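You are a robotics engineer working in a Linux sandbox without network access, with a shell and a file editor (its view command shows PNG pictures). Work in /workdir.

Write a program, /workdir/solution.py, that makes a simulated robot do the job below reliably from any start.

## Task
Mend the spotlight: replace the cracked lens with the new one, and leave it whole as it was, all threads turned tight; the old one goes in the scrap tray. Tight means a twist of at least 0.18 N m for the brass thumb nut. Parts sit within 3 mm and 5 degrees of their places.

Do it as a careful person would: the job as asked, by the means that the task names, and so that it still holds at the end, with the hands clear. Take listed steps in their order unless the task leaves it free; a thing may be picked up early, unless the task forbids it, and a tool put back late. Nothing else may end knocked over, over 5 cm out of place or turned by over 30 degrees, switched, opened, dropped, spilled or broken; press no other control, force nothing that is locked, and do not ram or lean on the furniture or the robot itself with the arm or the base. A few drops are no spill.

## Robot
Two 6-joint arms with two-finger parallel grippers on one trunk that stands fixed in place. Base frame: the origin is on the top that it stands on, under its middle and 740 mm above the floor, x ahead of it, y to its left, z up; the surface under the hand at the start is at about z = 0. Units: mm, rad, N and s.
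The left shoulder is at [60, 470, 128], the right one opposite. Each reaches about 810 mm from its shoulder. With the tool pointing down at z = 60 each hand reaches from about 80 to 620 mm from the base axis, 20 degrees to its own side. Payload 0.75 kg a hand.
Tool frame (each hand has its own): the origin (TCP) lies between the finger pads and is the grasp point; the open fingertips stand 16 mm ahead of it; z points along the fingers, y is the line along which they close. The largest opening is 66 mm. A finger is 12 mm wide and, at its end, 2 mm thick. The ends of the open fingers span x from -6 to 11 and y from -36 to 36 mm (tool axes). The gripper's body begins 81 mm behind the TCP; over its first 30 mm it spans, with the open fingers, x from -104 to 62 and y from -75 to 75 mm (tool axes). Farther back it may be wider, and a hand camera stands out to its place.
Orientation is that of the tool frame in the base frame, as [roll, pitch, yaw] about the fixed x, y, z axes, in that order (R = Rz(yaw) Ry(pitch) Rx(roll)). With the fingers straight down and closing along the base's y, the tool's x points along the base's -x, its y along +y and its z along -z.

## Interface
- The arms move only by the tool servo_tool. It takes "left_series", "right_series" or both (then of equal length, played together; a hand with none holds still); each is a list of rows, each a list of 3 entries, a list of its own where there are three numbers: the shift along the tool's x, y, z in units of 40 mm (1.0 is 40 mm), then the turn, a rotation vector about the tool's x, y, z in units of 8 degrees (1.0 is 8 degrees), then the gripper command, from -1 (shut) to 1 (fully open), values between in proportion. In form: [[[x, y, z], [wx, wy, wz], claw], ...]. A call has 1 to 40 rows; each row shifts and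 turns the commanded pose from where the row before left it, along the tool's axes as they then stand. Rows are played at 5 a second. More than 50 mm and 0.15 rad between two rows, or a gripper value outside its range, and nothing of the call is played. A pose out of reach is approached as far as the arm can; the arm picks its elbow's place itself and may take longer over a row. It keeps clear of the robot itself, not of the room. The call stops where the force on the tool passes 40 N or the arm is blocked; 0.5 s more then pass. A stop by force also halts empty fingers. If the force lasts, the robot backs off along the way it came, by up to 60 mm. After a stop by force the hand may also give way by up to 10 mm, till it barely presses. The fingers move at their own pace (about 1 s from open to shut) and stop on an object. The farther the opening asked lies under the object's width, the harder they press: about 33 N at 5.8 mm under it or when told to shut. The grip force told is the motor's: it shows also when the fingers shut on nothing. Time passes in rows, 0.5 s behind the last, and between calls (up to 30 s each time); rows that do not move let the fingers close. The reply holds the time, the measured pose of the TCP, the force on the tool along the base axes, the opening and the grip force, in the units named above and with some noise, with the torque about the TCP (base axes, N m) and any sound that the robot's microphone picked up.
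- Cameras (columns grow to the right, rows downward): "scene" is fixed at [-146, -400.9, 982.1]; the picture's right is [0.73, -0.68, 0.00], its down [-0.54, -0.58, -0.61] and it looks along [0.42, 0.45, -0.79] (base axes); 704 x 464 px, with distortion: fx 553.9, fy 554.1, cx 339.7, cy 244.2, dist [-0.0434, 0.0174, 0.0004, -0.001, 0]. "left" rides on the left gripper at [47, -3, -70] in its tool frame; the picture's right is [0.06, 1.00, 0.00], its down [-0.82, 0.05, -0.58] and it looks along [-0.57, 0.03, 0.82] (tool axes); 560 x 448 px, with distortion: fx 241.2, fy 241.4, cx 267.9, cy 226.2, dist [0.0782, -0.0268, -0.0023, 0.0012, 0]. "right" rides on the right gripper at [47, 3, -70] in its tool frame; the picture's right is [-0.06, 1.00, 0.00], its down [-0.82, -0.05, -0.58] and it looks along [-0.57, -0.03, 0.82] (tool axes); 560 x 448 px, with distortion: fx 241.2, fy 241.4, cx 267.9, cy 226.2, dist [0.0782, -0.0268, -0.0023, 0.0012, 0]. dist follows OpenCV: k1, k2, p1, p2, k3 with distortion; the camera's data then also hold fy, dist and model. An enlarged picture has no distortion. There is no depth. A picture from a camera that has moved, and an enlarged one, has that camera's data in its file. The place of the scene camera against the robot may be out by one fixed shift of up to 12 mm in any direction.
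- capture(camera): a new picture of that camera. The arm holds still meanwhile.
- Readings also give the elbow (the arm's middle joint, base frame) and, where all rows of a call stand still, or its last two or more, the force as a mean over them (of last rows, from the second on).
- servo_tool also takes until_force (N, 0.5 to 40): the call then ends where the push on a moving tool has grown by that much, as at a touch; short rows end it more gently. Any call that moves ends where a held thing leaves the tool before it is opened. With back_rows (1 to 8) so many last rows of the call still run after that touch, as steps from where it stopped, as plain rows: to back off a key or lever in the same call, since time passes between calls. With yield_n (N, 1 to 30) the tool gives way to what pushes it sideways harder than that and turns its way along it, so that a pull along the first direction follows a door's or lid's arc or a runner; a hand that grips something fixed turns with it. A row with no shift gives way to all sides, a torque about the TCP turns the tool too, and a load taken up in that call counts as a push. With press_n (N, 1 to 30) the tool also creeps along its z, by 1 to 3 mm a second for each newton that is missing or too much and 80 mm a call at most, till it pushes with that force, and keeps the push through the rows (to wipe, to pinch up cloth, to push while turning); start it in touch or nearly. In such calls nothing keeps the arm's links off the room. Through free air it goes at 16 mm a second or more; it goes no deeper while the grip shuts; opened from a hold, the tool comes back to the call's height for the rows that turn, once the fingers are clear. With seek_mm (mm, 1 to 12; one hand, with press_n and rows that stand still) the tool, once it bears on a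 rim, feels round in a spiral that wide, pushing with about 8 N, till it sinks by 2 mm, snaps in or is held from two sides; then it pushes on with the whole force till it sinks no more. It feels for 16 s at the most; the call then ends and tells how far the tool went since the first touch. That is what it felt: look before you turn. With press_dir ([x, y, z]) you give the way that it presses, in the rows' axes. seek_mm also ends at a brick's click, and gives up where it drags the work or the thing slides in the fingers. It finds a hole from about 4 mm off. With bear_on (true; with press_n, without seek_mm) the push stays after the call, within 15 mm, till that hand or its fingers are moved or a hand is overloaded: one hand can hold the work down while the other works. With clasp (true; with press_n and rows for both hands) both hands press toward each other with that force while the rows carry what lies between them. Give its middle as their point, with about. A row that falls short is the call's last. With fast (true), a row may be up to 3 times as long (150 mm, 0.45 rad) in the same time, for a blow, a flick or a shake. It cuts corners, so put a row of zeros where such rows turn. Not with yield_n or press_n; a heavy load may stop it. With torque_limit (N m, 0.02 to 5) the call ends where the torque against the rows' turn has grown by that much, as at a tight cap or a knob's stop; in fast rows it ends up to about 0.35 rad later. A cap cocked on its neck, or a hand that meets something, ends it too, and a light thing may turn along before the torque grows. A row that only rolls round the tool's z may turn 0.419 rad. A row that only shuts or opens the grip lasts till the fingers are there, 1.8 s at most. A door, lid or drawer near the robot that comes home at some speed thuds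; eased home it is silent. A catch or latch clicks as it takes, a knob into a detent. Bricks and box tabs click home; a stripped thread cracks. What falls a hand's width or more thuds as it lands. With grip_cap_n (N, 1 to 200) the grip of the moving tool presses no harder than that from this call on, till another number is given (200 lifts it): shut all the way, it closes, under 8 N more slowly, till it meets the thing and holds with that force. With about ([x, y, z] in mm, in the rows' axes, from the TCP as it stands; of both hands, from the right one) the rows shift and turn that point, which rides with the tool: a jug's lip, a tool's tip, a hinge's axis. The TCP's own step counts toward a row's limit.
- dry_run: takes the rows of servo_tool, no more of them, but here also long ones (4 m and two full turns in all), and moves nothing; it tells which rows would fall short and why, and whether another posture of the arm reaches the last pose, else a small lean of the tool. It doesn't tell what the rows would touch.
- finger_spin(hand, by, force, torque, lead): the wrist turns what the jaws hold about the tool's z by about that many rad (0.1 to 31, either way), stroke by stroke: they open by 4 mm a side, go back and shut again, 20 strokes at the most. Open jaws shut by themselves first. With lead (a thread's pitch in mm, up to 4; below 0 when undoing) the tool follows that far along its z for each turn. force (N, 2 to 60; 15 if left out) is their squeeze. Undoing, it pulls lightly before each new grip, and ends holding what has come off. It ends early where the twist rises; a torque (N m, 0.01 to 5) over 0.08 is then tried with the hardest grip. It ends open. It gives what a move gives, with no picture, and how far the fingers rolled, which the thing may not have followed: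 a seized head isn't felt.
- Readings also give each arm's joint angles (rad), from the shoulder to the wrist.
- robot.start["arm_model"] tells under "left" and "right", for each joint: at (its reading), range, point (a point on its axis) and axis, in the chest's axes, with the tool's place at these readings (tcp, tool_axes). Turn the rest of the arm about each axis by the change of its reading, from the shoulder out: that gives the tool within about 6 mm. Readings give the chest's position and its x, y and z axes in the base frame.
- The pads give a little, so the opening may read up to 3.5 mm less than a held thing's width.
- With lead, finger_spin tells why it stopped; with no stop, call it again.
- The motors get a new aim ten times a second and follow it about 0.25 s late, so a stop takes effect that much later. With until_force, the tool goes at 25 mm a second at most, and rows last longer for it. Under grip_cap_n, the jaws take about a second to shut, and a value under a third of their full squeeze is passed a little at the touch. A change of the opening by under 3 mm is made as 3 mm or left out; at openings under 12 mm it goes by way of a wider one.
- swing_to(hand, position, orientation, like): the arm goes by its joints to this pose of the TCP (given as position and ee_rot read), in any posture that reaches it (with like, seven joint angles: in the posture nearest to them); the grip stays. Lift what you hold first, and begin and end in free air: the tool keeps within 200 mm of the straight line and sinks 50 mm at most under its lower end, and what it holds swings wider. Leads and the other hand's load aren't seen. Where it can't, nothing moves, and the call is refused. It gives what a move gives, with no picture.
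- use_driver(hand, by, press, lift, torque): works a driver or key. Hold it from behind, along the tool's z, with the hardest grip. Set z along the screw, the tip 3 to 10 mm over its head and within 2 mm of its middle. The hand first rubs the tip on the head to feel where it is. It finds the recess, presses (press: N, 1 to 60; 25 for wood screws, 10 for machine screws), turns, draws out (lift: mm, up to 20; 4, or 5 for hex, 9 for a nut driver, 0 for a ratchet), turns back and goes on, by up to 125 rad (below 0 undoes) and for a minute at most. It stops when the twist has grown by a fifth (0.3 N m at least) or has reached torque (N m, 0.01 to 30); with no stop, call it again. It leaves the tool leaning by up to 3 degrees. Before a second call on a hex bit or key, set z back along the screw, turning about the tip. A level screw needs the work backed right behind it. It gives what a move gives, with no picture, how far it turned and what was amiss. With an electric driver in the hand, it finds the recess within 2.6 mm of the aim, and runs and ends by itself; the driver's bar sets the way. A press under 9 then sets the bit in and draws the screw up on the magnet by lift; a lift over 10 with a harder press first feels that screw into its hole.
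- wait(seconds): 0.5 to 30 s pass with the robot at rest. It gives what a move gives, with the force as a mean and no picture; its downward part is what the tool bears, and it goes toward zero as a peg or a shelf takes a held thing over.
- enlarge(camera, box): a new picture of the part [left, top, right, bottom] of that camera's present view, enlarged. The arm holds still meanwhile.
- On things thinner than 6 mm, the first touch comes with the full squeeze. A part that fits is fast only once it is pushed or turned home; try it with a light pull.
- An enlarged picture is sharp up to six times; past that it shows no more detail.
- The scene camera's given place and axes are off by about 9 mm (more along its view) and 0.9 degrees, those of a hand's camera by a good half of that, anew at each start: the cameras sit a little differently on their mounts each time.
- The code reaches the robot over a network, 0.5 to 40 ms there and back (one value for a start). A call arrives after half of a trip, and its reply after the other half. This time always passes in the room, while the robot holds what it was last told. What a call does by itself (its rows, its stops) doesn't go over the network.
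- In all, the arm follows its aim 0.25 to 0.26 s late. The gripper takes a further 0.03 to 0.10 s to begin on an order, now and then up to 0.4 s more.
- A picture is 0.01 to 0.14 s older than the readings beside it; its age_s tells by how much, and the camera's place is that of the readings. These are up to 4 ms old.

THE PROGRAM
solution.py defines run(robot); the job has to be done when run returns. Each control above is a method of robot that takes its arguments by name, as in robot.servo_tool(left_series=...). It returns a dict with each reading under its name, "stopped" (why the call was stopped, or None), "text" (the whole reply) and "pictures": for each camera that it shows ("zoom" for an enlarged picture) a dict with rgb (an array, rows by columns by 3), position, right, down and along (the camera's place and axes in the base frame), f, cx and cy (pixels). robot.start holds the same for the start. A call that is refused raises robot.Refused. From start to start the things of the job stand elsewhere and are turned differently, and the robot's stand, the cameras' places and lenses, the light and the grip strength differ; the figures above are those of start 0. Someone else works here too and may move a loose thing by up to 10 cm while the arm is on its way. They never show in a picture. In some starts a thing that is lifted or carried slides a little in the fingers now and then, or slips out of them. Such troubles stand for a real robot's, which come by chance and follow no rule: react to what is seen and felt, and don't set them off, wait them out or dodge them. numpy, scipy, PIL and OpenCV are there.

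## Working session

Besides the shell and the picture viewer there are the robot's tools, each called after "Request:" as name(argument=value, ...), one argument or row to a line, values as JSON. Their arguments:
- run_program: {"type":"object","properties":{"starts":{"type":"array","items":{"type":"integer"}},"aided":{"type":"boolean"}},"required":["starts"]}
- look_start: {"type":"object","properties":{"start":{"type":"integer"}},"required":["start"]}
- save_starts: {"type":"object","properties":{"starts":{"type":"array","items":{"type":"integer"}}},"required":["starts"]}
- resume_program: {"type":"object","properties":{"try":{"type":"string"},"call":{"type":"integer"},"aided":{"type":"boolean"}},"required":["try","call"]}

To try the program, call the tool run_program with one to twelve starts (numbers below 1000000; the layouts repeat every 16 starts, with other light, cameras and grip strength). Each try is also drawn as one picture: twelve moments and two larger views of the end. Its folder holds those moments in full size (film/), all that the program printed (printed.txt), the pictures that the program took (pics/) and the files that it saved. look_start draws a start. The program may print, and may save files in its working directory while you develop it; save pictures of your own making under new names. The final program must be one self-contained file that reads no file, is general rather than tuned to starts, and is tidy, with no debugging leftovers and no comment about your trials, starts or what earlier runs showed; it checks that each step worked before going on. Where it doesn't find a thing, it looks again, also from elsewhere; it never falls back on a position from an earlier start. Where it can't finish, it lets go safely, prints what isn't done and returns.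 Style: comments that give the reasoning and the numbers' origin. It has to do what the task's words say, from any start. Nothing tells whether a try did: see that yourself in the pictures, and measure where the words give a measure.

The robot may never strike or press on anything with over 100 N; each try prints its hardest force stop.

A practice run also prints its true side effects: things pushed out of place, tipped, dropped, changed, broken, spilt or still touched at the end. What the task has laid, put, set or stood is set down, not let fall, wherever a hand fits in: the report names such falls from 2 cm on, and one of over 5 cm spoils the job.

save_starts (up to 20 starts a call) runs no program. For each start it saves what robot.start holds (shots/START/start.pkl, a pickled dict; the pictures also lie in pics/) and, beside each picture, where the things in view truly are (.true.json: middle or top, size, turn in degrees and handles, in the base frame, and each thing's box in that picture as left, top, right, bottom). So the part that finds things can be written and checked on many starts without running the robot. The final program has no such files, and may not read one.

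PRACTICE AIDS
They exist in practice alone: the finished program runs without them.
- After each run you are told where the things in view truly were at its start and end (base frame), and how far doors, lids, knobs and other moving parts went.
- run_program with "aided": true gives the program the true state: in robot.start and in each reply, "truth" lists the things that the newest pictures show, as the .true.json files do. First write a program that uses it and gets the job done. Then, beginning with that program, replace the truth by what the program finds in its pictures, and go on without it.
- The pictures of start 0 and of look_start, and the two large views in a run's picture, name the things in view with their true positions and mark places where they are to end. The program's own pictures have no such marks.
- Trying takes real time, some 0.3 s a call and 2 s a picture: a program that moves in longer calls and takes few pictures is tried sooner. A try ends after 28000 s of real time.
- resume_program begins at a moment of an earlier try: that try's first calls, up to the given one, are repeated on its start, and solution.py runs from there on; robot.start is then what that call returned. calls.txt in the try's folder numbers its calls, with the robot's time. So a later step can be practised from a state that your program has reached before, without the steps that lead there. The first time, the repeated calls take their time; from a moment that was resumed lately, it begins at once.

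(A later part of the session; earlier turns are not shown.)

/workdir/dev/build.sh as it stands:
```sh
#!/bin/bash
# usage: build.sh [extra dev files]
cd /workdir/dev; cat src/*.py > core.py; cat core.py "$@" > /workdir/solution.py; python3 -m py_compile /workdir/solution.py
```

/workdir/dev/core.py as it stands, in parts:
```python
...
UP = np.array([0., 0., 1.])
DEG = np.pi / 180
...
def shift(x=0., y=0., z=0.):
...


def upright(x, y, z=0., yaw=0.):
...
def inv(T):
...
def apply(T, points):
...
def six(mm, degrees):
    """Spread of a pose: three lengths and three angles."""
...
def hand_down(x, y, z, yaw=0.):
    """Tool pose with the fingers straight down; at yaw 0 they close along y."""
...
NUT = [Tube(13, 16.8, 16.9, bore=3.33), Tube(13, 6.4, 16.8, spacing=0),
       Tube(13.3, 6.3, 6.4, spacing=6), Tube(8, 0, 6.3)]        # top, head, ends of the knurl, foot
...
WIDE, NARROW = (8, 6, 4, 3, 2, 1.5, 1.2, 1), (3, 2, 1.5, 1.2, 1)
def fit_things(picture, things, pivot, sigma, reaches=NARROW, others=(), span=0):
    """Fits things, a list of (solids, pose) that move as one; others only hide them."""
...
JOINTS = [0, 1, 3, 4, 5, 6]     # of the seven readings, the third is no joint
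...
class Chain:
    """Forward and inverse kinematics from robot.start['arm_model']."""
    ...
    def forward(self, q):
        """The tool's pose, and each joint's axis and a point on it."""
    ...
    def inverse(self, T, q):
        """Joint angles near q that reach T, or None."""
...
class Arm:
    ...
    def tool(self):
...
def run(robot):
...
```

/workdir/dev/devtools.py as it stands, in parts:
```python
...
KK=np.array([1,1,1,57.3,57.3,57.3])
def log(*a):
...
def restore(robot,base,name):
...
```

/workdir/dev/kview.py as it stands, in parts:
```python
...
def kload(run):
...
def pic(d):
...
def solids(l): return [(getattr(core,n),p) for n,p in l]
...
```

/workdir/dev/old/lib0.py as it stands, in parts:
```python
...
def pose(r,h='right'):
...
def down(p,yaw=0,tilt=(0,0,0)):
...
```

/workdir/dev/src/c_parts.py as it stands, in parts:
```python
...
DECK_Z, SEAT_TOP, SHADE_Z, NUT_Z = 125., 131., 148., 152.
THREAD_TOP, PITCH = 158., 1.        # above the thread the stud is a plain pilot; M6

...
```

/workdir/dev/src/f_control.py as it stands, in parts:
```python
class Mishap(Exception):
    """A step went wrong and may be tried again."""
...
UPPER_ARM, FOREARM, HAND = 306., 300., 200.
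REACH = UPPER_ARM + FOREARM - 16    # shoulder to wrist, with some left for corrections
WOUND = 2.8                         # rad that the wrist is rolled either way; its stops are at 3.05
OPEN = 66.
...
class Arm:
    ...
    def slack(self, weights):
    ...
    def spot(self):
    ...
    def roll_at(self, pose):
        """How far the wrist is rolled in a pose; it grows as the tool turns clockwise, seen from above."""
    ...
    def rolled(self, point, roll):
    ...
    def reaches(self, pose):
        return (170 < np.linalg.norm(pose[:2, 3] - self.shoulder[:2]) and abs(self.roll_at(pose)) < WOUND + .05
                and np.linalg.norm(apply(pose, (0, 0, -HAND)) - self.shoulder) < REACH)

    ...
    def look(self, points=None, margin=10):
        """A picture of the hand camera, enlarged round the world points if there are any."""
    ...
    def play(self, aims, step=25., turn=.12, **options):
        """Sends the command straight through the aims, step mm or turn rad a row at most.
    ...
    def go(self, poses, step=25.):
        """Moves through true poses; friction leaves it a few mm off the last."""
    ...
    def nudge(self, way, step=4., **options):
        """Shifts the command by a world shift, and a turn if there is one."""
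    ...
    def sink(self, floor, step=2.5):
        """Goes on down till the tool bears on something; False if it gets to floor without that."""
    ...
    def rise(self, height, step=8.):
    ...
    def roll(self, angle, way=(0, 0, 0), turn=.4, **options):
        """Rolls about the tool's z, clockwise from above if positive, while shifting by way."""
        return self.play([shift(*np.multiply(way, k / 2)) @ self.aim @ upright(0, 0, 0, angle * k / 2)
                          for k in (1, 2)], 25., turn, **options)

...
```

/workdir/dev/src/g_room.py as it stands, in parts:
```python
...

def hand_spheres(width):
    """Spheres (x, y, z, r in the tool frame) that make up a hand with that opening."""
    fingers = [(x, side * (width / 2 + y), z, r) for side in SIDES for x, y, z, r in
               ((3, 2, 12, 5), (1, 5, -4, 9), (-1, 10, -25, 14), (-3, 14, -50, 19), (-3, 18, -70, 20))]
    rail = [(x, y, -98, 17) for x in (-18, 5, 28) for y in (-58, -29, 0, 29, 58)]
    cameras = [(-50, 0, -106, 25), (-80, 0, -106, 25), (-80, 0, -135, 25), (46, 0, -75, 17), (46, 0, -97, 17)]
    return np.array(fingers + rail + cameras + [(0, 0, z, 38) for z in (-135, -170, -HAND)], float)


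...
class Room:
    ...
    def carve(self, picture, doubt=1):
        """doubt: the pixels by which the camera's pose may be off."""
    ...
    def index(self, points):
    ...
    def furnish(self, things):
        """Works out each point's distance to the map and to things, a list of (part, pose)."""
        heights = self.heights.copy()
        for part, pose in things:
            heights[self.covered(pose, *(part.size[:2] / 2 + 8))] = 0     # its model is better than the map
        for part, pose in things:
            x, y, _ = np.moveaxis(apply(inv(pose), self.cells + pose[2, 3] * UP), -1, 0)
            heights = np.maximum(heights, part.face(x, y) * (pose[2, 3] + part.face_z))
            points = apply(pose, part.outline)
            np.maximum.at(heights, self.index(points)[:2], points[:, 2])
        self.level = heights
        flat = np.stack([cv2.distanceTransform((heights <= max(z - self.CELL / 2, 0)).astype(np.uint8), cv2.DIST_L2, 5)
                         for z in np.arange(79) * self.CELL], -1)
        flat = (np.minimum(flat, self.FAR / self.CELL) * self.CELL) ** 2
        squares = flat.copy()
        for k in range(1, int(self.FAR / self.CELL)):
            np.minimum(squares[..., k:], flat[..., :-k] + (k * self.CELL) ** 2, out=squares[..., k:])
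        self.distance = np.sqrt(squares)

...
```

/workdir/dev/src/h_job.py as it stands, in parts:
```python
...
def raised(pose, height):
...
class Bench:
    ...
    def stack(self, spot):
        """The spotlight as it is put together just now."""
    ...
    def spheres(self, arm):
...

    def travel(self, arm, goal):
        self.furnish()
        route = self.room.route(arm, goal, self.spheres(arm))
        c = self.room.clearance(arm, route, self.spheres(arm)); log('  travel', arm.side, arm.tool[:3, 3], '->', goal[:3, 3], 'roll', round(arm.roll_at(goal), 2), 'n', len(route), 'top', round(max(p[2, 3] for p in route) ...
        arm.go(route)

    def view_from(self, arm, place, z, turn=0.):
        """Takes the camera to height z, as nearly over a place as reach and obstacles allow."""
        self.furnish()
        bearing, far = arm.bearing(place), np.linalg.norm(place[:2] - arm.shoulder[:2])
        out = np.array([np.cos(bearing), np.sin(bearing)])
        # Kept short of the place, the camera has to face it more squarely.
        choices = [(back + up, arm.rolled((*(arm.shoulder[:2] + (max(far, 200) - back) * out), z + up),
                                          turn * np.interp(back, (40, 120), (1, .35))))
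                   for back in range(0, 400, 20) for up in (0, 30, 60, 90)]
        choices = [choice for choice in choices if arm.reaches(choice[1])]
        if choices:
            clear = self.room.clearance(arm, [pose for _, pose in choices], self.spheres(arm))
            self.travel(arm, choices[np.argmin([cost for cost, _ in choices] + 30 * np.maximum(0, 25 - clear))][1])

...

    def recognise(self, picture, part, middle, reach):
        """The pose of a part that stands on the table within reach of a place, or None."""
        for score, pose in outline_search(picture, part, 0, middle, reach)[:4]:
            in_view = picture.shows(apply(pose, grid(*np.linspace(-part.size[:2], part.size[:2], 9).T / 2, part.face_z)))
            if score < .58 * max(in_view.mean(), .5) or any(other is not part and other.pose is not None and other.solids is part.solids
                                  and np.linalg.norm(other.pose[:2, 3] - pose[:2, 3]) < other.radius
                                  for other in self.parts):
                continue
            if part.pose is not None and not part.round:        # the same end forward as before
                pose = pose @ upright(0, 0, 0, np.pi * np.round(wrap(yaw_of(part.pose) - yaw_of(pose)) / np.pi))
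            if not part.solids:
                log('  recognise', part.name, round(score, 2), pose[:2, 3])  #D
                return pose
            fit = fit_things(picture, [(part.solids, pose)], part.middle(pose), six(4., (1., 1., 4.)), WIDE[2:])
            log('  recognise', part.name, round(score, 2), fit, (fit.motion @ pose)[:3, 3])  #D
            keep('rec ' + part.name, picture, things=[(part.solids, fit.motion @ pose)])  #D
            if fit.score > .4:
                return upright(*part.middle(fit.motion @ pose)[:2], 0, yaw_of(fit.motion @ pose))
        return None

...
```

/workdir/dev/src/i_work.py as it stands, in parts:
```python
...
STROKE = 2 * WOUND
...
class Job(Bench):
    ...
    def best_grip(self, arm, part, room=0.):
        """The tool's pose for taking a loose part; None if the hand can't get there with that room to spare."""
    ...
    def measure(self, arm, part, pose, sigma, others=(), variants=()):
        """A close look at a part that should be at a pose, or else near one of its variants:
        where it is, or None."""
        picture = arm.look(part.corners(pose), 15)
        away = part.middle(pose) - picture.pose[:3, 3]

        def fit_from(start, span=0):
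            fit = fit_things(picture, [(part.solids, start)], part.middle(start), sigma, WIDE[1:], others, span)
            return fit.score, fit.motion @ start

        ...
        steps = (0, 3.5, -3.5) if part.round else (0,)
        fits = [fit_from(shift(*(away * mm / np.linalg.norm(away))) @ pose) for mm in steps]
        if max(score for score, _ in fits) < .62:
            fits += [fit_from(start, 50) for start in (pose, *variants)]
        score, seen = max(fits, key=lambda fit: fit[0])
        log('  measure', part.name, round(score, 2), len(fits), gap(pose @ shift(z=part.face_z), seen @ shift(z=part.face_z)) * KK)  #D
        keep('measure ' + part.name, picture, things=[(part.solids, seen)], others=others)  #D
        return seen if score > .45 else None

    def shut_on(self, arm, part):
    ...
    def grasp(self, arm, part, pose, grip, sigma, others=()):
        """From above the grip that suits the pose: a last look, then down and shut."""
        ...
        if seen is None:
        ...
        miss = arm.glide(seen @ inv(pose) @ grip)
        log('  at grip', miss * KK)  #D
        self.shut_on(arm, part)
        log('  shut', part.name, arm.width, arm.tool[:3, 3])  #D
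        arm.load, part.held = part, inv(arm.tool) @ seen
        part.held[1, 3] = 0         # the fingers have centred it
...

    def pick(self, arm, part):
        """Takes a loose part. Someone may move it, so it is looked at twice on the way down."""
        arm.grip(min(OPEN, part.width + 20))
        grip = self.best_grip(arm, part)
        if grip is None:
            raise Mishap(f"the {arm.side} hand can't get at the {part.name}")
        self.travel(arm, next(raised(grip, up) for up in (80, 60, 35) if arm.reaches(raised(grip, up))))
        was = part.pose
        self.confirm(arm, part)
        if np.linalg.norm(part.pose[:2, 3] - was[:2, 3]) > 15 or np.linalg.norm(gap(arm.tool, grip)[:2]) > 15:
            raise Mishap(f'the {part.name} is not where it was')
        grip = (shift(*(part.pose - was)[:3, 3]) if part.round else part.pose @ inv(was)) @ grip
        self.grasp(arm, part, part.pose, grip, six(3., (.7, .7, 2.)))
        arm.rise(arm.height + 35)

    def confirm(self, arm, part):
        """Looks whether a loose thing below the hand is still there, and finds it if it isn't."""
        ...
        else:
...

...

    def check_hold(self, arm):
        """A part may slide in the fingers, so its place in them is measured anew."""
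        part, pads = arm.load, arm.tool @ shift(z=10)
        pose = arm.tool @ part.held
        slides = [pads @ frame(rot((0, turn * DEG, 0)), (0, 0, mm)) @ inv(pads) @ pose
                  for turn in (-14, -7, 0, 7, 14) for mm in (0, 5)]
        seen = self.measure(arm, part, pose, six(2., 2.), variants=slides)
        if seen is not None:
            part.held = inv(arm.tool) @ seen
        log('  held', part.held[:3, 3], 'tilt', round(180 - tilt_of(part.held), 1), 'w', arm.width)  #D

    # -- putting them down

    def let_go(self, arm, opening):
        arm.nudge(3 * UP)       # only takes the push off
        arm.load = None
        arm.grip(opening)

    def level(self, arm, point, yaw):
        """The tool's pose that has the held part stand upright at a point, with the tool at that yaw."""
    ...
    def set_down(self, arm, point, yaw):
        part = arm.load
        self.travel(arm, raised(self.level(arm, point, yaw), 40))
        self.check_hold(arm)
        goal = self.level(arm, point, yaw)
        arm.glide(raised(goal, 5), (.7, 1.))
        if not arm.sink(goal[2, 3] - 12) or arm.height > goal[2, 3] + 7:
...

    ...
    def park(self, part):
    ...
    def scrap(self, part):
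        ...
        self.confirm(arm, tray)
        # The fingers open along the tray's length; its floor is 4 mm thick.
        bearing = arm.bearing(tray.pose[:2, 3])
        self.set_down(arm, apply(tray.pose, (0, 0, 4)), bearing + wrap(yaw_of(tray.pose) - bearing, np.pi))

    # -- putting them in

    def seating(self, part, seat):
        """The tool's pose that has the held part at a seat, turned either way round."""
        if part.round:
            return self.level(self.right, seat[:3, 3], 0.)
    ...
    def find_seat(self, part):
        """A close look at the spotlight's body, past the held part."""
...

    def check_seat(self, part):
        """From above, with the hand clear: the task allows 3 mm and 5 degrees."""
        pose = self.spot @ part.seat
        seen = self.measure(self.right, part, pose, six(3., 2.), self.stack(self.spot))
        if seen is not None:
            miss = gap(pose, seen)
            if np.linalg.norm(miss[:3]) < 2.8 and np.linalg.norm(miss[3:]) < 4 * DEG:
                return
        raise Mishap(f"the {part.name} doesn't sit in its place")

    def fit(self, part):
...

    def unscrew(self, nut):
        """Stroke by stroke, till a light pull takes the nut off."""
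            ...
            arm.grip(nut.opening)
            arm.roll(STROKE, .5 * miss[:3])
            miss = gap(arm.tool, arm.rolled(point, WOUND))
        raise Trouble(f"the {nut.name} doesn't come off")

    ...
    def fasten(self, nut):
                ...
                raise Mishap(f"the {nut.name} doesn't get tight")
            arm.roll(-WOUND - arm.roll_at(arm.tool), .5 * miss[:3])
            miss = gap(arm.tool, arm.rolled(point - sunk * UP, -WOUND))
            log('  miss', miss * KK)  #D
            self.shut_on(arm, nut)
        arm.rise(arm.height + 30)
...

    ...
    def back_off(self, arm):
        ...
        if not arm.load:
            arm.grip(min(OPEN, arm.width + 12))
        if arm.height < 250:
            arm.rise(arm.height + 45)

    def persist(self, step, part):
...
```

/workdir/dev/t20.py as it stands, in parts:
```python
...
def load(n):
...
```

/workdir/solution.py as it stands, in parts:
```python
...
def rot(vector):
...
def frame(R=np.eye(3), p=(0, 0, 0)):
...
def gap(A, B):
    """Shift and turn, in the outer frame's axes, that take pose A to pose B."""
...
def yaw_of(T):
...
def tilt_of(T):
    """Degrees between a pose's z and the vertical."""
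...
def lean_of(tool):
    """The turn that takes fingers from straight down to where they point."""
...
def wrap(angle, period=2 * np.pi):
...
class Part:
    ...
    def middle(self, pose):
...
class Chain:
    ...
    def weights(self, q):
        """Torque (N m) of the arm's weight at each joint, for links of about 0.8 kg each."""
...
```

```bash
cd /workdir/dev; cat > t33.py <<'E'
from kview import *
for run in('024_start0','024_start5','024_start10'):
    for i,k in enumerate(kload(run)):
        if k['tag'].startswith('measure') and 'nut' in k['tag']:
            p=pic(k);pose=k['things'][0][1];mid=apply(pose,(0,0,17));d=p.pose[:3,3]-mid;d/=np.linalg.norm(d)
            up=upright(*(mid-17*UP));O=solids(k['others'])
            out=f'{run[-2:]} {i:2d} z{mid[2]:6.1f} was tilt {(inv(p.tool)@pose)[:2,2]/DEG} |'
            for sg in (.3,1.,3.):
                res=[]
                for s in(-3.5,0,3.5):
                    q=shift(*(s*d))@up
                    f=fit_things(p,[(NUT,q)],apply(q,(0,0,17)),six(2.,sg),WIDE[1:],O);res.append((f.score,f.motion@q))
                sc,T=max(res,key=lambda r:r[0])
                out+=f' {sc:.2f} {p.tool[:3,:3].T@T[:3,2]/DEG}'[:-1].rsplit(' ',1)[0]+f' foot {p.tool[:3,:3].T@(T[:3,3]-pose[:3,3])} |'
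            print(out)
E
python3 t33.py
```

```text
t0 20 z  64.0 was tilt [-1.62  0.86] | 0.75 [ -1.4    1.05 foot [-0.13 -0.03  0.13] | 0.80 [ -0.81   0.54 foot [-0.53  0.12  0.49] | 0.80 [ -0.7    0.44 foot [-0.59  0.15  0.53] |
t0 22 z  63.3 was tilt [-1.44 -0.73] | 0.75 [ -0.38   0.06 foot [-0.76 -0.22  0.69] | 0.78 [ -1.52  -0.34 foot [ 0.1  -0.1  -0.13] | 0.79 [ -1.69  -0.66 foot [ 0.19 -0.01 -0.19] |
t0 73 z  16.2 was tilt [-0.49  0.12] | 0.69 [ -0.34  -0.02 foot [-0.17  0.05  0.21] | 0.71 [ -0.81   0.26 foot [ 0.08 -0.04 -0.02] | 0.71 [ -0.93   0.3  foot [ 0.14 -0.04 -0.08] |
t0 74 z 202.6 was tilt [-0.11  0.18] | 0.79 [  0.48  -0.41 foot [-0.43  0.18  0.36] | 0.82 [  0.3   -0.06 foot [-0.32  0.07  0.27] | 0.85 [ -0.35   0.09 foot [ 0.16  0.02 -0.16] |
t0 76 z 199.2 was tilt [-0.21  0.05] | 0.80 [  0.27  -0.74 foot [-0.35  0.24  0.27] | 0.86 [ -0.27  -0.3  foot [ 0.04  0.1  -0.06] | 0.87 [ -0.38  -0.12 foot [ 0.11  0.05 -0.13] |
t0 78 z 169.0 was tilt [2.38 0.88] | 0.78 [  2.54  -0.62 foot [-0.02  0.41  0.08] | 0.80 [  3.04  -0.06 foot [-0.11  0.26  0.01] | 0.79 [  2.36   0.94 foot [-0.04 -0.02  0.07] |
t0 80 z  16.3 was tilt [-0.74  0.  ] | 0.70 [ -0.33  -0.04 foot [-0.21  0.01  0.2 ] | 0.71 [ -0.97  -0.04 foot [ 0.14  0.01 -0.15] | 0.71 [ -0.59  -1.23 foot [-0.06  0.39  0.01] |
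t0 81 z 201.9 was tilt [ 1.15 -0.57] | 0.86 [  0.5   -0.3  foot [ 0.43 -0.09 -0.36] | 0.88 [  0.66   0.01 foot [ 0.35 -0.18 -0.3 ] | 0.88 [  0.96   0.17 foot [ 0.15 -0.22 -0.14] |
t0 83 z 208.3 was tilt [ 1.21 -0.6 ] | 0.87 [  1.01  -0.12 foot [ 0.13 -0.15 -0.09] | 0.88 [  0.79   0.23 foot [ 0.29 -0.25 -0.24] | 0.88 [  0.81   0.31 foot [ 0.26 -0.27 -0.22] |
t0 85 z 169.0 was tilt [ 3.14 -1.29] | 0.78 [  2.34   0.04 foot [-0.33 -0.24  0.71] | 0.84 [  2.28  -0.88 foot [ 0.04 -0.05  0.16] | 0.86 [  2.2   -1.16 foot [0.03 0.03 0.19] |
t5 10 z  65.1 was tilt [-0.21 -1.32] | 0.85 [ -0.68   0.29 foot [ 0.17 -0.45 -0.07] | 0.85 [ -0.53   0.24 foot [ 0.09 -0.44 -0.01] | 0.85 [ -0.5    0.23 foot [ 0.08 -0.44 -0.  ] |
t5 12 z  65.6 was tilt [ 0.45 -0.06] | 0.77 [ -0.47  -0.23 foot [ 0.86  0.14 -0.92] | 0.78 [ -0.57  -0.63 foot [ 0.92  0.25 -0.98] | 0.85 [ -1.23  -1.33 foot [ 1.    0.4  -0.91] |
t5 38 z  16.3 was tilt [ 0.26 -0.89] | 0.76 [  0.14  -0.43 foot [ 0.   -0.13  0.08] | 0.78 [  0.48  -1.16 foot [-0.1   0.08  0.08] | 0.78 [  0.69  -1.33 foot [-0.19  0.13  0.14] |
t5 42 z  16.2 was tilt [0.38 0.14] | 0.75 [  0.28   0.11 foot [ 0.05  0.01 -0.05] | 0.75 [  0.27   0.43 foot [ 0.08 -0.08 -0.12] | 0.75 [  0.29   0.59 foot [ 0.08 -0.12 -0.13] |
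t5 43 z 204.8 was tilt [-1.61 -0.51] | 0.77 [ -0.18  -0.72 foot [-0.86  0.04  0.78] | 0.84 [ -1.14  -1.62 foot [-0.19  0.32  0.11] | 0.86 [ -1.5   -1.82 foot [ 0.03  0.39 -0.09] |
t5 45 z 171.6 was tilt [ 0.54 -1.89] | 0.66 [  1.06  -1.45 foot [-1.51 -0.36  2.53] | 0.72 [  1.02  -1.4  foot [-1.27 -0.41  2.23] | 0.63 [ -0.06  -1.86 foot [ 0.27 -0.01 -0.21] |
t5 47 z 208.8 was tilt [-1.61 -1.13] | 0.82 [  0.1   -0.47 foot [-1.05 -0.22  0.99] | 0.87 [ -1.26  -1.01 foot [-0.1  -0.05  0.03] | 0.88 [ -1.39  -1.06 foot [-0.08 -0.03  0.03] |
t5 49 z 171.4 was tilt [ 0.25 -1.86] | 0.60 [  0.7   -1.76 foot [-0.19 -0.04  0.13] | 0.67 [  0.77  -1.5  foot [-1.77 -0.22  2.89] | 0.65 [ -0.88  -1.64 foot [-1.1  -0.27  2.24] |
t5 51 z  16.1 was tilt [-0.21 -0.08] | 0.71 [  0.1    0.06 -57.3 foot [-0.15 -0.05  0.15] | 0.72 [  0.04   0.61 foot [-0.14 -0.22  0.14] | 0.71 [ -0.15   0.8  foot [-0.04 -0.27  0.04] |
t5 52 z 205.8 was tilt [-0.84  0.91] | 0.73 [ -0.09  -0.28 -57.3 foot [-0.01  0.35 -0.25] | 0.76 [ -0.81   0.27 foot [-0.    0.19 -0.  ] | 0.76 [ -0.95   0.54 foot [ 0.06  0.11 -0.05] |
t5 54 z 168.9 was tilt [-3.5   0.85] | 0.83 [ -2.2   -0.04 foot [ 0.    0.17 -0.42] | 0.73 [ -2.26  -0.18 foot [-0.66  0.34  0.97] | 0.89 [ -1.01   2.79 foot [-1.3   0.17  1.76] |
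10 20 z  62.5 was tilt [-0.76 -0.13] | 0.86 [ -1.46   0.67 foot [ 0.45 -0.23 -0.4 ] | 0.86 [ -1.45   0.92 foot [ 0.45 -0.3  -0.41] | 0.87 [ -1.4    0.99 foot [ 0.43 -0.32 -0.39] |
10 22 z  65.2 was tilt [-0.84 -0.35] | 0.84 [ -0.12  -0.51 foot [-0.45  0.06  0.41] | 0.88 [ -0.87  -1.02 foot [ 0.08  0.2  -0.11] | 0.88 [ -0.93  -1.16 foot [ 0.11  0.24 -0.12] |
10 48 z  16.8 was tilt [-0.17  0.31] | 0.67 [ -0.2    0.16 -57.3 foot [ 0.02  0.04 -0.  ] | 0.67 [  0.04   0.51 foot [-0.12 -0.06  0.13] | 0.67 [  0.11   0.6  foot [-0.16 -0.08  0.16] |
10 49 z 202.0 was tilt [-0.09 -0.65] | 0.90 [  0.01  -0.35 foot [-0.01 -0.09 -0.03] | 0.90 [  0.1   -0.31 foot [-0.08 -0.1   0.04] | 0.90 [  0.09  -0.32 foot [-0.07 -0.1   0.03] |
10 51 z 196.8 was tilt [-0.06 -0.59] | 0.75 [  0.15  -1.36 foot [-0.16  0.21  0.21] | 0.89 [  0.2   -0.09 -57.3 foot [-0.16 -0.15  0.14] | 0.91 [  0.28   0.34 foot [-0.19 -0.27  0.14] |
10 53 z 167.7 was tilt [ 2.04 -0.65] | 0.88 [  1.95  -0.44 foot [-0.1  -0.02  0.16] | 0.89 [  2.06  -0.52 foot [-0.12  0.    0.17] | 0.89 [  2.54  -0.71 foot [-0.25  0.05  0.24] |
10 55 z  16.4 was tilt [-0.17 -0.63] | 0.72 [ -0.01  -0.36 foot [-0.06 -0.06  0.05] | 0.73 [ -0.25  -0.71 foot [ 0.05  0.02 -0.06] | 0.73 [ -0.25  -0.77 foot [ 0.03  0.04 -0.03] |
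10 59 z  16.4 was tilt [ 0.84 -0.37] | 0.67 [ -0.14  -0.17 -57.3 foot [ 0.27 -0.08 -0.11] | 0.68 [ -0.6   -0.3  foot [ 0.52 -0.06 -0.38] | 0.68 [ -0.14  -1.6  foot [ 0.23  0.35 -0.07] |
10 60 z 204.7 was tilt [-0.84 -0.67] | 0.87 [ -0.08  -0.42 foot [-0.41 -0.08  0.3 ] | 0.87 [ -0.3   -0.39 foot [-0.35 -0.09  0.3 ] | 0.87 [ -0.42  -0.4  foot [-0.26 -0.08  0.22] |
10 62 z 212.4 was tilt [-0.99 -0.8 ] | 0.86 [ -1.07   0.01 foot [ 0.04 -0.25 -0.02] | 0.85 [ -1.2   -0.02 foot [ 0.14 -0.25 -0.12] | 0.85 [ -1.27  -0.02 foot [ 0.19 -0.25 -0.16] |
10 64 z 167.8 was tilt [ 1.84 -0.89] | 0.87 [  1.16  -0.68 foot [ 0.06 -0.03  0.1 ] | 0.90 [  1.16  -0.82 foot [0.04 0.02 0.12] | 0.89 [  1.5   -0.98 foot [0.01 0.05 0.08] |
```

```bash
cd /workdir/dev; python3 - <<'E'
import pickle,numpy as np
s=pickle.load(open('/workdir/shots/0/start.pkl','rb'))
print(s['arm_model']['right']['range'],s['arm_model']['right']['at'])
from core import *
c=Chain(s,'right');q0=np.array(s['right_joint angles'])[JOINTS]
sh=c.forward(c.at)[2][1]
for r in(170,200,250,350,450,520):
    print(r,[ (z,None if (q:=c.inverse(hand_down(sh[0]+r*.7,sh[1]+r*.714,z,.795),q0)) is None else np.round(q[1:5],1).tolist()) for z in (20,200,290,380)])
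E
```

```text
[[-3.05433, 3.05433], [-1.81514, 1.22173], [0.0, 0.0], [0.03491, 3.10669], [-3.05433, 3.05433], [-1.8326, 2.19911], [-3.05433, 3.05433]] [0.85923, 0.08378, 0.0, 1.04842, 0.00105, 2.03052, 0.85451]
170 [(20, [-0.3, 2.7, 0.0, 0.8]), (200, [-0.6, 2.2, 0.0, 1.6]), (290, [-0.6, 1.9, 0.0, 1.8]), (380, [-0.5, 1.5, 0.0, 2.1])]
200 [(20, [-0.2, 2.6, 0.0, 0.8]), (200, [-0.5, 2.2, 0.0, 1.5]), (290, [-0.5, 1.8, 0.0, 1.8]), (380, [-0.4, 1.4, 0.0, 2.1])]
250 [(20, [-0.1, 2.4, 0.0, 0.8]), (200, [-0.4, 2.0, 0.0, 1.5]), (290, [-0.3, 1.7, 0.0, 1.8]), (380, [-0.2, 1.3, 0.0, 2.1])]
350 [(20, [0.2, 2.1, 0.0, 0.9]), (200, [-0.0, 1.7, 0.0, 1.5]), (290, [-0.0, 1.4, 0.0, 1.8]), (380, [0.1, 0.9, 0.0, 2.1])]
450 [(20, [0.5, 1.6, 0.0, 1.1]), (200, [0.3, 1.2, 0.0, 1.6]), (290, [0.4, 0.8, 0.0, 1.9]), (380, None)]
520 [(20, [0.7, 1.2, 0.0, 1.2]), (200, [0.6, 0.7, 0.0, 1.8]), (290, None), (380, None)]
```

```bash
cd /workdir/dev; python3 - <<'E'
def sub(f,a,b,n=1):
    s=open(f).read();assert s.count(a)>=1,(f,a);open(f,'w').write(s.replace(a,b) if n==0 else s.replace(a,b,n))
f='src/g_room.py'
s=open(f).read()
a=s.index("        self.distance = np.sqrt(squares)")
s=s[:a]+'''        self.distance = np.sqrt(squares) - np.maximum(0, heights[..., None] - np.arange(79) * self.CELL)

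    def clearance(self, arm, poses, spheres):
        """For each tool pose, the least distance of the hand and the forearm to anything. It falls
        below zero inside things, and also where the pose gets out of reach."""
        poses = np.asarray(poses)
        points = poses[:, None, :3, 3] + spheres[:, :3] @ poses[:, :3, :3].transpose(0, 2, 1)
        hand = (self.distance[self.index(points)] - spheres[:, 3]).min(1)
        wrist = poses[:, :3, 3] - HAND * poses[:, :3, 2]
        length = np.linalg.norm(wrist - arm.shoulder, axis=1, keepdims=True)
        out = (wrist - arm.shoulder) / length
        up = UP - out * out[:, 2:]
        run = (length ** 2 + UPPER_ARM ** 2 - FOREARM ** 2) / (2 * length)
        elbow = arm.shoulder + run * out + (np.sqrt(np.maximum(UPPER_ARM ** 2 - run ** 2, 0))
                                            * up / np.linalg.norm(up, axis=1, keepdims=True))
        forearm = self.distance[self.index(np.linspace(wrist, elbow, 10, axis=1)[:, 1:7])].min(1) - 35
        near = np.linalg.norm(wrist[:, :2] - arm.shoulder[:2], axis=1)
        return np.min([hand, forearm, MARGIN + 2.5 * (REACH - length[:, 0]), MARGIN + near - NEAREST], axis=0)

    def route(self, arm, goal, spheres):
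        """Tool poses to the goal, and the clearance of each, the present pose first.

        A way runs through three corners (x, y, z, roll, lean). Its cost is its length, each mm counting
        more the farther it comes within the margin of anything. The plain ways, straight or up, across
        and down, are tried first; as long as the best is tight, the best few are varied at random.
        """
        a, b = (np.r_[pose[:3, 3], arm.roll_at(pose), lean_of(pose)[:2]] for pose in (arm.tool, goal))
        sweep = np.array([1, 1, 1, 100, 300, 300])      # mm that the hand's corners go for a unit of each
        low = np.r_[-np.inf, -np.inf, min(a[2], b[2]), -WOUND, -.25, -.25]
        high = np.r_[np.inf, np.inf, 370, WOUND, .25, .25]

        def spread(corners, count):
            """Poses at equal steps along each way, and the ways' lengths."""
            ways = np.array([[a, *way, b] for way in corners])
            runs = np.cumsum(np.linalg.norm(np.diff(ways, axis=1, prepend=ways[:, :1]) * sweep, axis=2) + 1e-6, axis=1)
            states = np.vstack([np.array([np.interp(np.linspace(0, run[-1], count), run, c) for c in way.T]).T
                                for way, run in zip(ways, runs)])
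            bearing = np.arctan2(states[:, 1] - arm.shoulder[1], states[:, 0] - arm.shoulder[0])
            turn = (Rotation.from_rotvec(np.pad(states[:, 4:], ((0, 0), (0, 1))))
                    * Rotation.from_rotvec((bearing - states[:, 3])[:, None] * UP))
            poses = np.tile(np.eye(4), (len(states), 1, 1))
            poses[:, :3, :3], poses[:, :3, 3] = turn.as_matrix() @ hand_down(0, 0, 0)[:3, :3], states[:, :3]
            return poses, runs[:, -1]

        def cost(corners):
            poses, lengths = spread(corners, 36)
            tight = np.maximum(0, MARGIN - self.clearance(arm, poses, spheres)).reshape(-1, 36)
            return lengths * (1 + .1 * (tight ** 2).mean(1)), tight.max(1)

        corners = np.array([np.linspace(a, b, 5)[1:4]] * 25)
        corners[1:, 0], corners[1:, 2] = a, b
        corners[1:, :, 2] = np.maximum(corners[1:, :, 2], np.linspace(low[2], high[2], 24)[:, None])
        costs, tight = cost(corners)
        ends = max(0, MARGIN - self.clearance(arm, [arm.tool, goal], spheres).min())
        chance = np.random.default_rng(0)
        for width in np.geomspace(90, 8, 16):
            if tight[costs.argmin()] < ends + 4:
                break
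            best = np.argsort(costs)[:10]
            changes = (chance.normal(size=(80, 3, 6)) * (chance.random((80, 3, 1)) < .5)
                       + chance.normal(size=(80, 1, 6)) * (chance.random((80, 1, 1)) < .4))
            varied = np.clip(np.repeat(corners[best], 8, 0) + changes * width * (1, 1, .7, .01, 1e-3, 1e-3), low, high)
            corners, costs, tight = (np.concatenate([old[best], new])
                                     for old, new in zip((corners, costs, tight), (varied, *cost(varied))))
        best = corners[[costs.argmin()]]
        poses = spread(best, int(spread(best, 2)[1][0] / 11.5) + 2)[0]
        return poses, self.clearance(arm, poses, spheres)
'''
s=s.replace('''def hand_spheres(width):''','''MARGIN = 25.        # mm kept from things where there is room: a moving arm is up to 15 mm off its way


def hand_spheres(width):''')
open(f,'w').write(s)
f='src/f_control.py'
sub(f,"WOUND = 2.8 ","NEAREST = 170.                      # shoulder to wrist, seen from above\nWOUND = 2.8 ")
sub(f,"(170 < np.linalg","(NEAREST < np.linalg")
sub(f,'''        return self.play([shift(*np.multiply(way, k / 2)) @ self.aim @ upright(0, 0, 0, angle * k / 2)
                          for k in (1, 2)], 25., turn, **options)''','''        return self.play([shift(*np.multiply(way, k / 2)) @ self.aim @ upright(0, 0, 0, angle * k / 2)
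                          for k in (1, 2)], 25., turn, **options)''')
f='src/h_job.py'
s=open(f).read()
a=s.index("    def travel(");b=s.index("    def view_from(")
s=s[:a]+'''    def travel(self, arm, goal):
        self.furnish()
        poses, clear = self.room.route(arm, goal, self.spheres(arm))
        log('  travel', arm.side, arm.tool[:3, 3], '->', goal[:3, 3], 'roll', round(arm.roll_at(goal), 2), 'n', len(poses), 'top', round(max(p[2, 3] for p in poses)), 'min', round(clear.min()), np.round(clear[::2]).astype(int).tolist())  #D
        if clear[-1] < 0 or clear.min() < min(5, clear[0] - 3, clear[-1] - 3):
            raise Mishap(f'the {arm.side} hand has no free way')
        # Where it is tight the arm goes slowly, so as not to cut corners.
        arm.go([pose for i, pose in enumerate(poses[1:], 1)
                if clear[max(0, i - 2):i + 3].min() < 16 or (len(poses) - i) % 2])

'''+s[b:]
open(f,'w').write(s)
f='src/i_work.py'
sub(f,'''        log('  at grip', miss * KK)  #D
        self.shut_on(arm, part)''','''        log('  at grip', miss * KK)  #D
        if arm.sink(arm.height + miss[2] + 1.5):
            raise Mishap(f'something keeps the fingers off the {part.name}')
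        self.shut_on(arm, part)''')
s=open(f).read()
a=s.index("    def pick(");b=s.index("    def confirm(")
s=s[:a]+'''    def pick(self, arm, part):
        """Takes a loose part. Someone may move it, so it is looked at twice on the way down."""
        arm.grip(min(OPEN, part.width + 20))
        grip = self.best_grip(arm, part)
        if grip is None:
            raise Mishap(f"the {arm.side} hand can't get at the {part.name}")
        self.travel(arm, next(raised(grip, up) for up in (80, 60, 35) if arm.reaches(raised(grip, up))))
        was, hover = part.pose, arm.tool
        self.confirm(arm, part)
        if np.linalg.norm(gap(was, part.pose)[:2]) > 15 or np.linalg.norm(gap(hover, arm.tool)[:3]) > 5:
            raise Mishap(f'the {part.name} is not where it was')
        grip = (shift(*gap(was, part.pose)[:3]) if part.round else part.pose @ inv(was)) @ grip
        self.grasp(arm, part, part.pose, grip, six(3., (.7, .7, 2.)))
        arm.rise(arm.height + 35)

'''+s[b:]
a=s.index("    def check_hold(");b=s.index("    # -- putting them down")
s=s[:a]+'''    def check_hold(self, arm):
        """A part may slide or swing between the pads, so its place in them is measured anew.
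        True if it is held well enough to be fitted."""
        part, pads = arm.load, arm.tool @ shift(z=12)
        pose = arm.tool @ part.held
        slides = [pads @ frame(rot((0, turn * DEG, 0)), (0, 0, mm)) @ inv(pads) @ pose
                  for turn in range(-40, 41, 8) for mm in (-4, 0, 4)]
        seen = self.measure(arm, part, pose, six(2., 1.), variants=slides)
        if seen is not None:
            part.held = inv(arm.tool) @ seen
        log('  held', part.held[:3, 3], 'tilt', round(180 - tilt_of(part.held), 1), 'w', arm.width)  #D
        # A nut is turned about the tool's axis, so it has to lie on that.
        aslant, aside = (4, 4) if part in self.nuts else (16, 12)
        return seen is not None and 180 - tilt_of(part.held) < aslant and abs(part.held[0, 3]) < aside

'''+s[b:]
s=s.replace('''        if max(score for score, _ in fits) < .62:
            fits += [fit_from(start, 50) for start in (pose, *variants)]
        score, seen = max(fits, key=lambda fit: fit[0])''','''        if max(score for score, _ in fits) < .65:
            fits += [fit_from(start, 60) for start in (pose, *variants)]
            fits += [fit_from(seen) for _, seen in sorted(fits, key=lambda fit: -fit[0])[:3]]
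        score, seen = max(fits, key=lambda fit: fit[0])''')
s=s.replace("return seen if score > .45 else None","return seen if score > .52 else None")
s=s.replace('''            self.check_hold(arm)
            goal = self.seating(part, self.find_seat(part))''','''            if not self.check_hold(arm):
                self.park(part)
                raise Mishap(f'the {part.name} has slid in the fingers')
            goal = self.seating(part, self.find_seat(part))''')
s=s.replace('''        self.travel(arm, raised(self.level(arm, point, yaw), 40))
        self.check_hold(arm)
        goal = self.level(arm, point, yaw)
''','''        self.travel(arm, raised(self.level(arm, point, yaw), 40))
        self.check_hold(arm)
        goal = self.level(arm, point, yaw)
''')
s=s.replace('''        self.set_down(arm, apply(tray.pose, (0, 0, 4)), bearing + wrap(yaw_of(tray.pose) - bearing, np.pi))
''','''        self.set_down(arm, apply(tray.pose, (0, 0, 4)), bearing + wrap(yaw_of(tray.pose) - bearing, np.pi))
        self.view_from(arm, tray.pose[:2, 3], 170)
        self.confirm(arm, tray)
        self.confirm(arm, part)
        if not self.in_tray(part.pose):
            raise Mishap(f'the {part.name} lies beside the tray')
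''')
s=s.replace('''    def check_seat(self, part):
        """From above, with the hand clear: the task allows 3 mm and 5 degrees."""
        pose = self.spot @ part.seat
        seen = self.measure(self.right, part, pose, six(3., 2.), self.stack(self.spot))
        if seen is not None:
            miss = gap(pose, seen)
            if np.linalg.norm(miss[:3]) < 2.8 and np.linalg.norm(miss[3:]) < 4 * DEG:
                return
        raise Mishap(f"the {part.name} doesn't sit in its place")
''','''    def check_seat(self, part):
        """From above, with the hand clear. What has caught on a stud or a rim stands 6 mm high or aslant."""
        pose = self.spot @ part.seat
        seen = self.measure(self.right, part, pose, six(3., 1.), self.stack(self.spot))
        if seen is None or (abs(gap(pose, seen)) > six((3, 3, 4), 4.5)).any():
            raise Mishap(f"the {part.name} doesn't sit in its place")
''')
s=s.replace('''            arm.roll(STROKE, .5 * miss[:3])
            miss = gap(arm.tool, arm.rolled(point, WOUND))
''','''            miss = self.wind_back(point, WOUND, miss)
''')
s=s.replace('''            arm.roll(-WOUND - arm.roll_at(arm.tool), .5 * miss[:3])
            miss = gap(arm.tool, arm.rolled(point - sunk * UP, -WOUND))
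            log('  miss', miss * KK)  #D
''','''            miss = self.wind_back(point - sunk * UP, -WOUND, miss)
''')
s=s.replace('''    def unscrew(self, nut):''','''    def wind_back(self, point, roll, miss):
        """Rolls the open fingers round a nut, making up half of what they were off last time."""
        arm = self.right
        if np.linalg.norm(miss[3:5]) > .7 * DEG:
            arm.nudge(miss * (0, 0, 0, .6, .6, 0))
        arm.roll(roll - arm.roll_at(arm.tool), .5 * miss[:3])
        log('  miss', gap(arm.tool, arm.rolled(point, roll)) * KK)  #D
        return gap(arm.tool, arm.rolled(point, roll))

    def unscrew(self, nut):''')
s=s.replace('''            arm.grip(min(OPEN, arm.width + 12))
        if arm.height < 250:
            arm.rise(arm.height + 45)
''','''            arm.grip(min(OPEN, max(arm.width + 10, 30)))
        above = raised(arm.tool, 45)
        if arm.height < 250 and arm.reaches(above):
            self.furnish()
            now, then = self.room.clearance(arm, [arm.tool, above], self.spheres(arm))
            if then > min(now, 10):
                arm.rise(above[2, 3])
        if arm.sightings:
            self.room.carve(arm.look())
''')
open(f,'w').write(s)
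f='src/h_job.py'
sub(f,'''    def recognise(self, picture, part, middle, reach):
        """The pose of a part that stands on the table within reach of a place, or None."""
''','''    def in_tray(self, pose):
        return self.tray.pose is not None and self.tray.face(*apply(inv(self.tray.pose), pose[:3, 3])[:2])

    def recognise(self, picture, part, middle, reach):
        """The pose of a part that stands on the table or in the tray, within reach of a place, or None."""
''')
sub(f,'''            fit = fit_things(picture, [(part.solids, pose)], part.middle(pose), six(4., (1., 1., 4.)), WIDE[2:])''','''            floor = TRAY_FLOOR * self.in_tray(pose)
            pose = raised(pose, floor)
            fit = fit_things(picture, [(part.solids, pose)], part.middle(pose), six(4., (1., 1., 4.)), WIDE[2:])''')
sub(f,"[:2], 0, yaw_of(fit.motion @ pose))","[:2], floor, yaw_of(fit.motion @ pose))")
sub('src/c_parts.py',"THREAD_TOP, PITCH =","TRAY_FLOOR = 4.\nTHREAD_TOP, PITCH =")
sub('src/i_work.py',"apply(tray.pose, (0, 0, 4))","apply(tray.pose, TRAY_FLOOR * UP)")
sub('src/i_work.py',"length; its floor is 4 mm thick.","length.")
E
./build.sh devtools.py; cat > t34.py <<'E'
import pickle,time,sys
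src=open('/workdir/solution.py').read();exec(src)
LOGF=sys.stdout
class Fake:
    Refused=Exception
    def __init__(s):s.start={}
import os;os.chdir('/tmp')
j=restore(Fake(),'024_start0','s5');a=j.right
L=j.new_lens;L.pose=upright(204.8,47.9)
g=j.best_grip(a,L);T=raised(g,25)
a.q=a.chain.inverse(T,a.q);a.q=a.q-a.slack(a.chain.weights(a.q));a.width=50
L.held=inv(g)@L.pose;L.pose=None;a.load=L
a.go=lambda poses:print(np.array([np.r_[p[:3,3],a.roll_at(p),lean_of(p)[:2]/DEG] for p in poses]))
t=time.time();j.travel(a,raised(j.seating(L,j.spot@L.seat),30));print(time.time()-t)
E
python3 t34.py
```

```text
[   0    0.0]   grip right new lens clear 15 roll -1.05 lean [-8.49 -8.49  0.  ]
[   0    0.0]   travel right [202.74  49.96  52.19] -> [239.45 -79.   182.19] roll 1.14 n 63 top 305 min 19 [19, 23, 27, 32, 32, 32, 27, 23, 26, 31, 32, 32, 32, 32, 32, 32, 32, 32, 32, 32, 32, 32, 32, 32, 32, 32, 32, 32, 25, 25, 25, 24]
[[ 183.88   46.72   62.7    -1.05   -9.42   -7.74]
 [ 165.02   43.49   73.2    -1.06  -10.34   -7.  ]
 [ 146.16   40.25   83.7    -1.06  -11.27   -6.26]
 [ 127.3    37.02   94.2    -1.06  -12.2    -5.52]
 [ 108.44   33.78  104.71   -1.06  -13.13   -4.78]
 [  89.58   30.55  115.21   -1.06  -14.06   -4.04]
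 [  85.15   21.    129.63   -0.99  -13.95   -3.9 ]
 [  86.35    8.99  145.57   -0.88  -13.43   -3.99]
 [  87.56   -3.02  161.51   -0.78  -12.91   -4.08]
 [  88.76  -15.03  177.46   -0.68  -12.39   -4.18]
 [  89.96  -27.04  193.4    -0.57  -11.87   -4.27]
 [  91.16  -39.05  209.34   -0.47  -11.36   -4.36]
 [  92.36  -51.06  225.29   -0.36  -10.84   -4.45]
 [  93.57  -63.07  241.23   -0.26  -10.32   -4.54]
 [  94.77  -75.08  257.17   -0.16   -9.8    -4.63]
 [  95.97  -87.09  273.12   -0.05   -9.28   -4.72]
 [  97.17  -99.1   289.06    0.05   -8.76   -4.81]
 [  98.37 -111.11  305.      0.15   -8.24   -4.91]
 [ 107.61 -110.1   295.35    0.28   -8.11   -3.3 ]
 [ 117.67 -107.76  283.07    0.41   -8.02   -1.52]
 [ 127.73 -105.41  270.78    0.54   -7.93    0.26]
 [ 137.79 -103.06  258.5     0.67   -7.84    2.04]
 [ 147.86 -100.72  246.21    0.81   -7.75    3.81]
 [ 157.92  -98.37  233.93    0.94   -7.66    5.59]
 [ 167.98  -96.03  221.64    1.07   -7.57    7.37]
 [ 178.04  -93.68  209.36    1.2    -7.48    9.15]
 [ 188.1   -91.34  197.07    1.33   -7.39   10.93]
 [ 198.17  -88.99  184.79    1.46   -7.3    12.71]
 [ 211.63  -85.74  183.01    1.37   -5.05   12.63]
 [ 225.54  -82.37  182.6     1.26   -2.53   12.32]
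 [ 239.45  -79.    182.19    1.14    0.     12.  ]]
0.3773066997528076
```

```bash
cd /workdir/dev; python3 - <<'E'
s=open('src/g_room.py').read()
s=s.replace('''        for width in np.geomspace(90, 8, 16):
            if tight[costs.argmin()] < ends + 4:
                break
''','''        for width in np.geomspace(90, 8, 16) if tight[costs.argmin()] > ends + 4 else ():
''')
s=s.replace("are tried first; as long as the best is tight, the best few are varied at random.","are tried first; if the best is tight, the best few are varied at random, ever less.")
open('src/g_room.py','w').write(s)
E
./build.sh devtools.py; python3 t34.py | (head -2; tail -1); df -h /workdir | tail -1; du -sh /workdir/runs/024_start0 /workdir/runs
```

```text
[   0    0.0]   grip right new lens clear 15 roll -1.05 lean [-8.49 -8.49  0.  ]
[   0    0.0]   travel right [202.74  49.96  52.19] -> [239.45 -79.   182.19] roll 1.14 n 46 top 259 min 19 [19, 25, 22, 32, 32, 32, 32, 30, 29, 32, 32, 32, 32, 32, 32, 32, 32, 32, 32, 32, 32, 29, 25]
0.9775843620300293
/dev/vda        252G  2.6G   79G   4% /
70M	/workdir/runs/024_start0
912M	/workdir/runs
```

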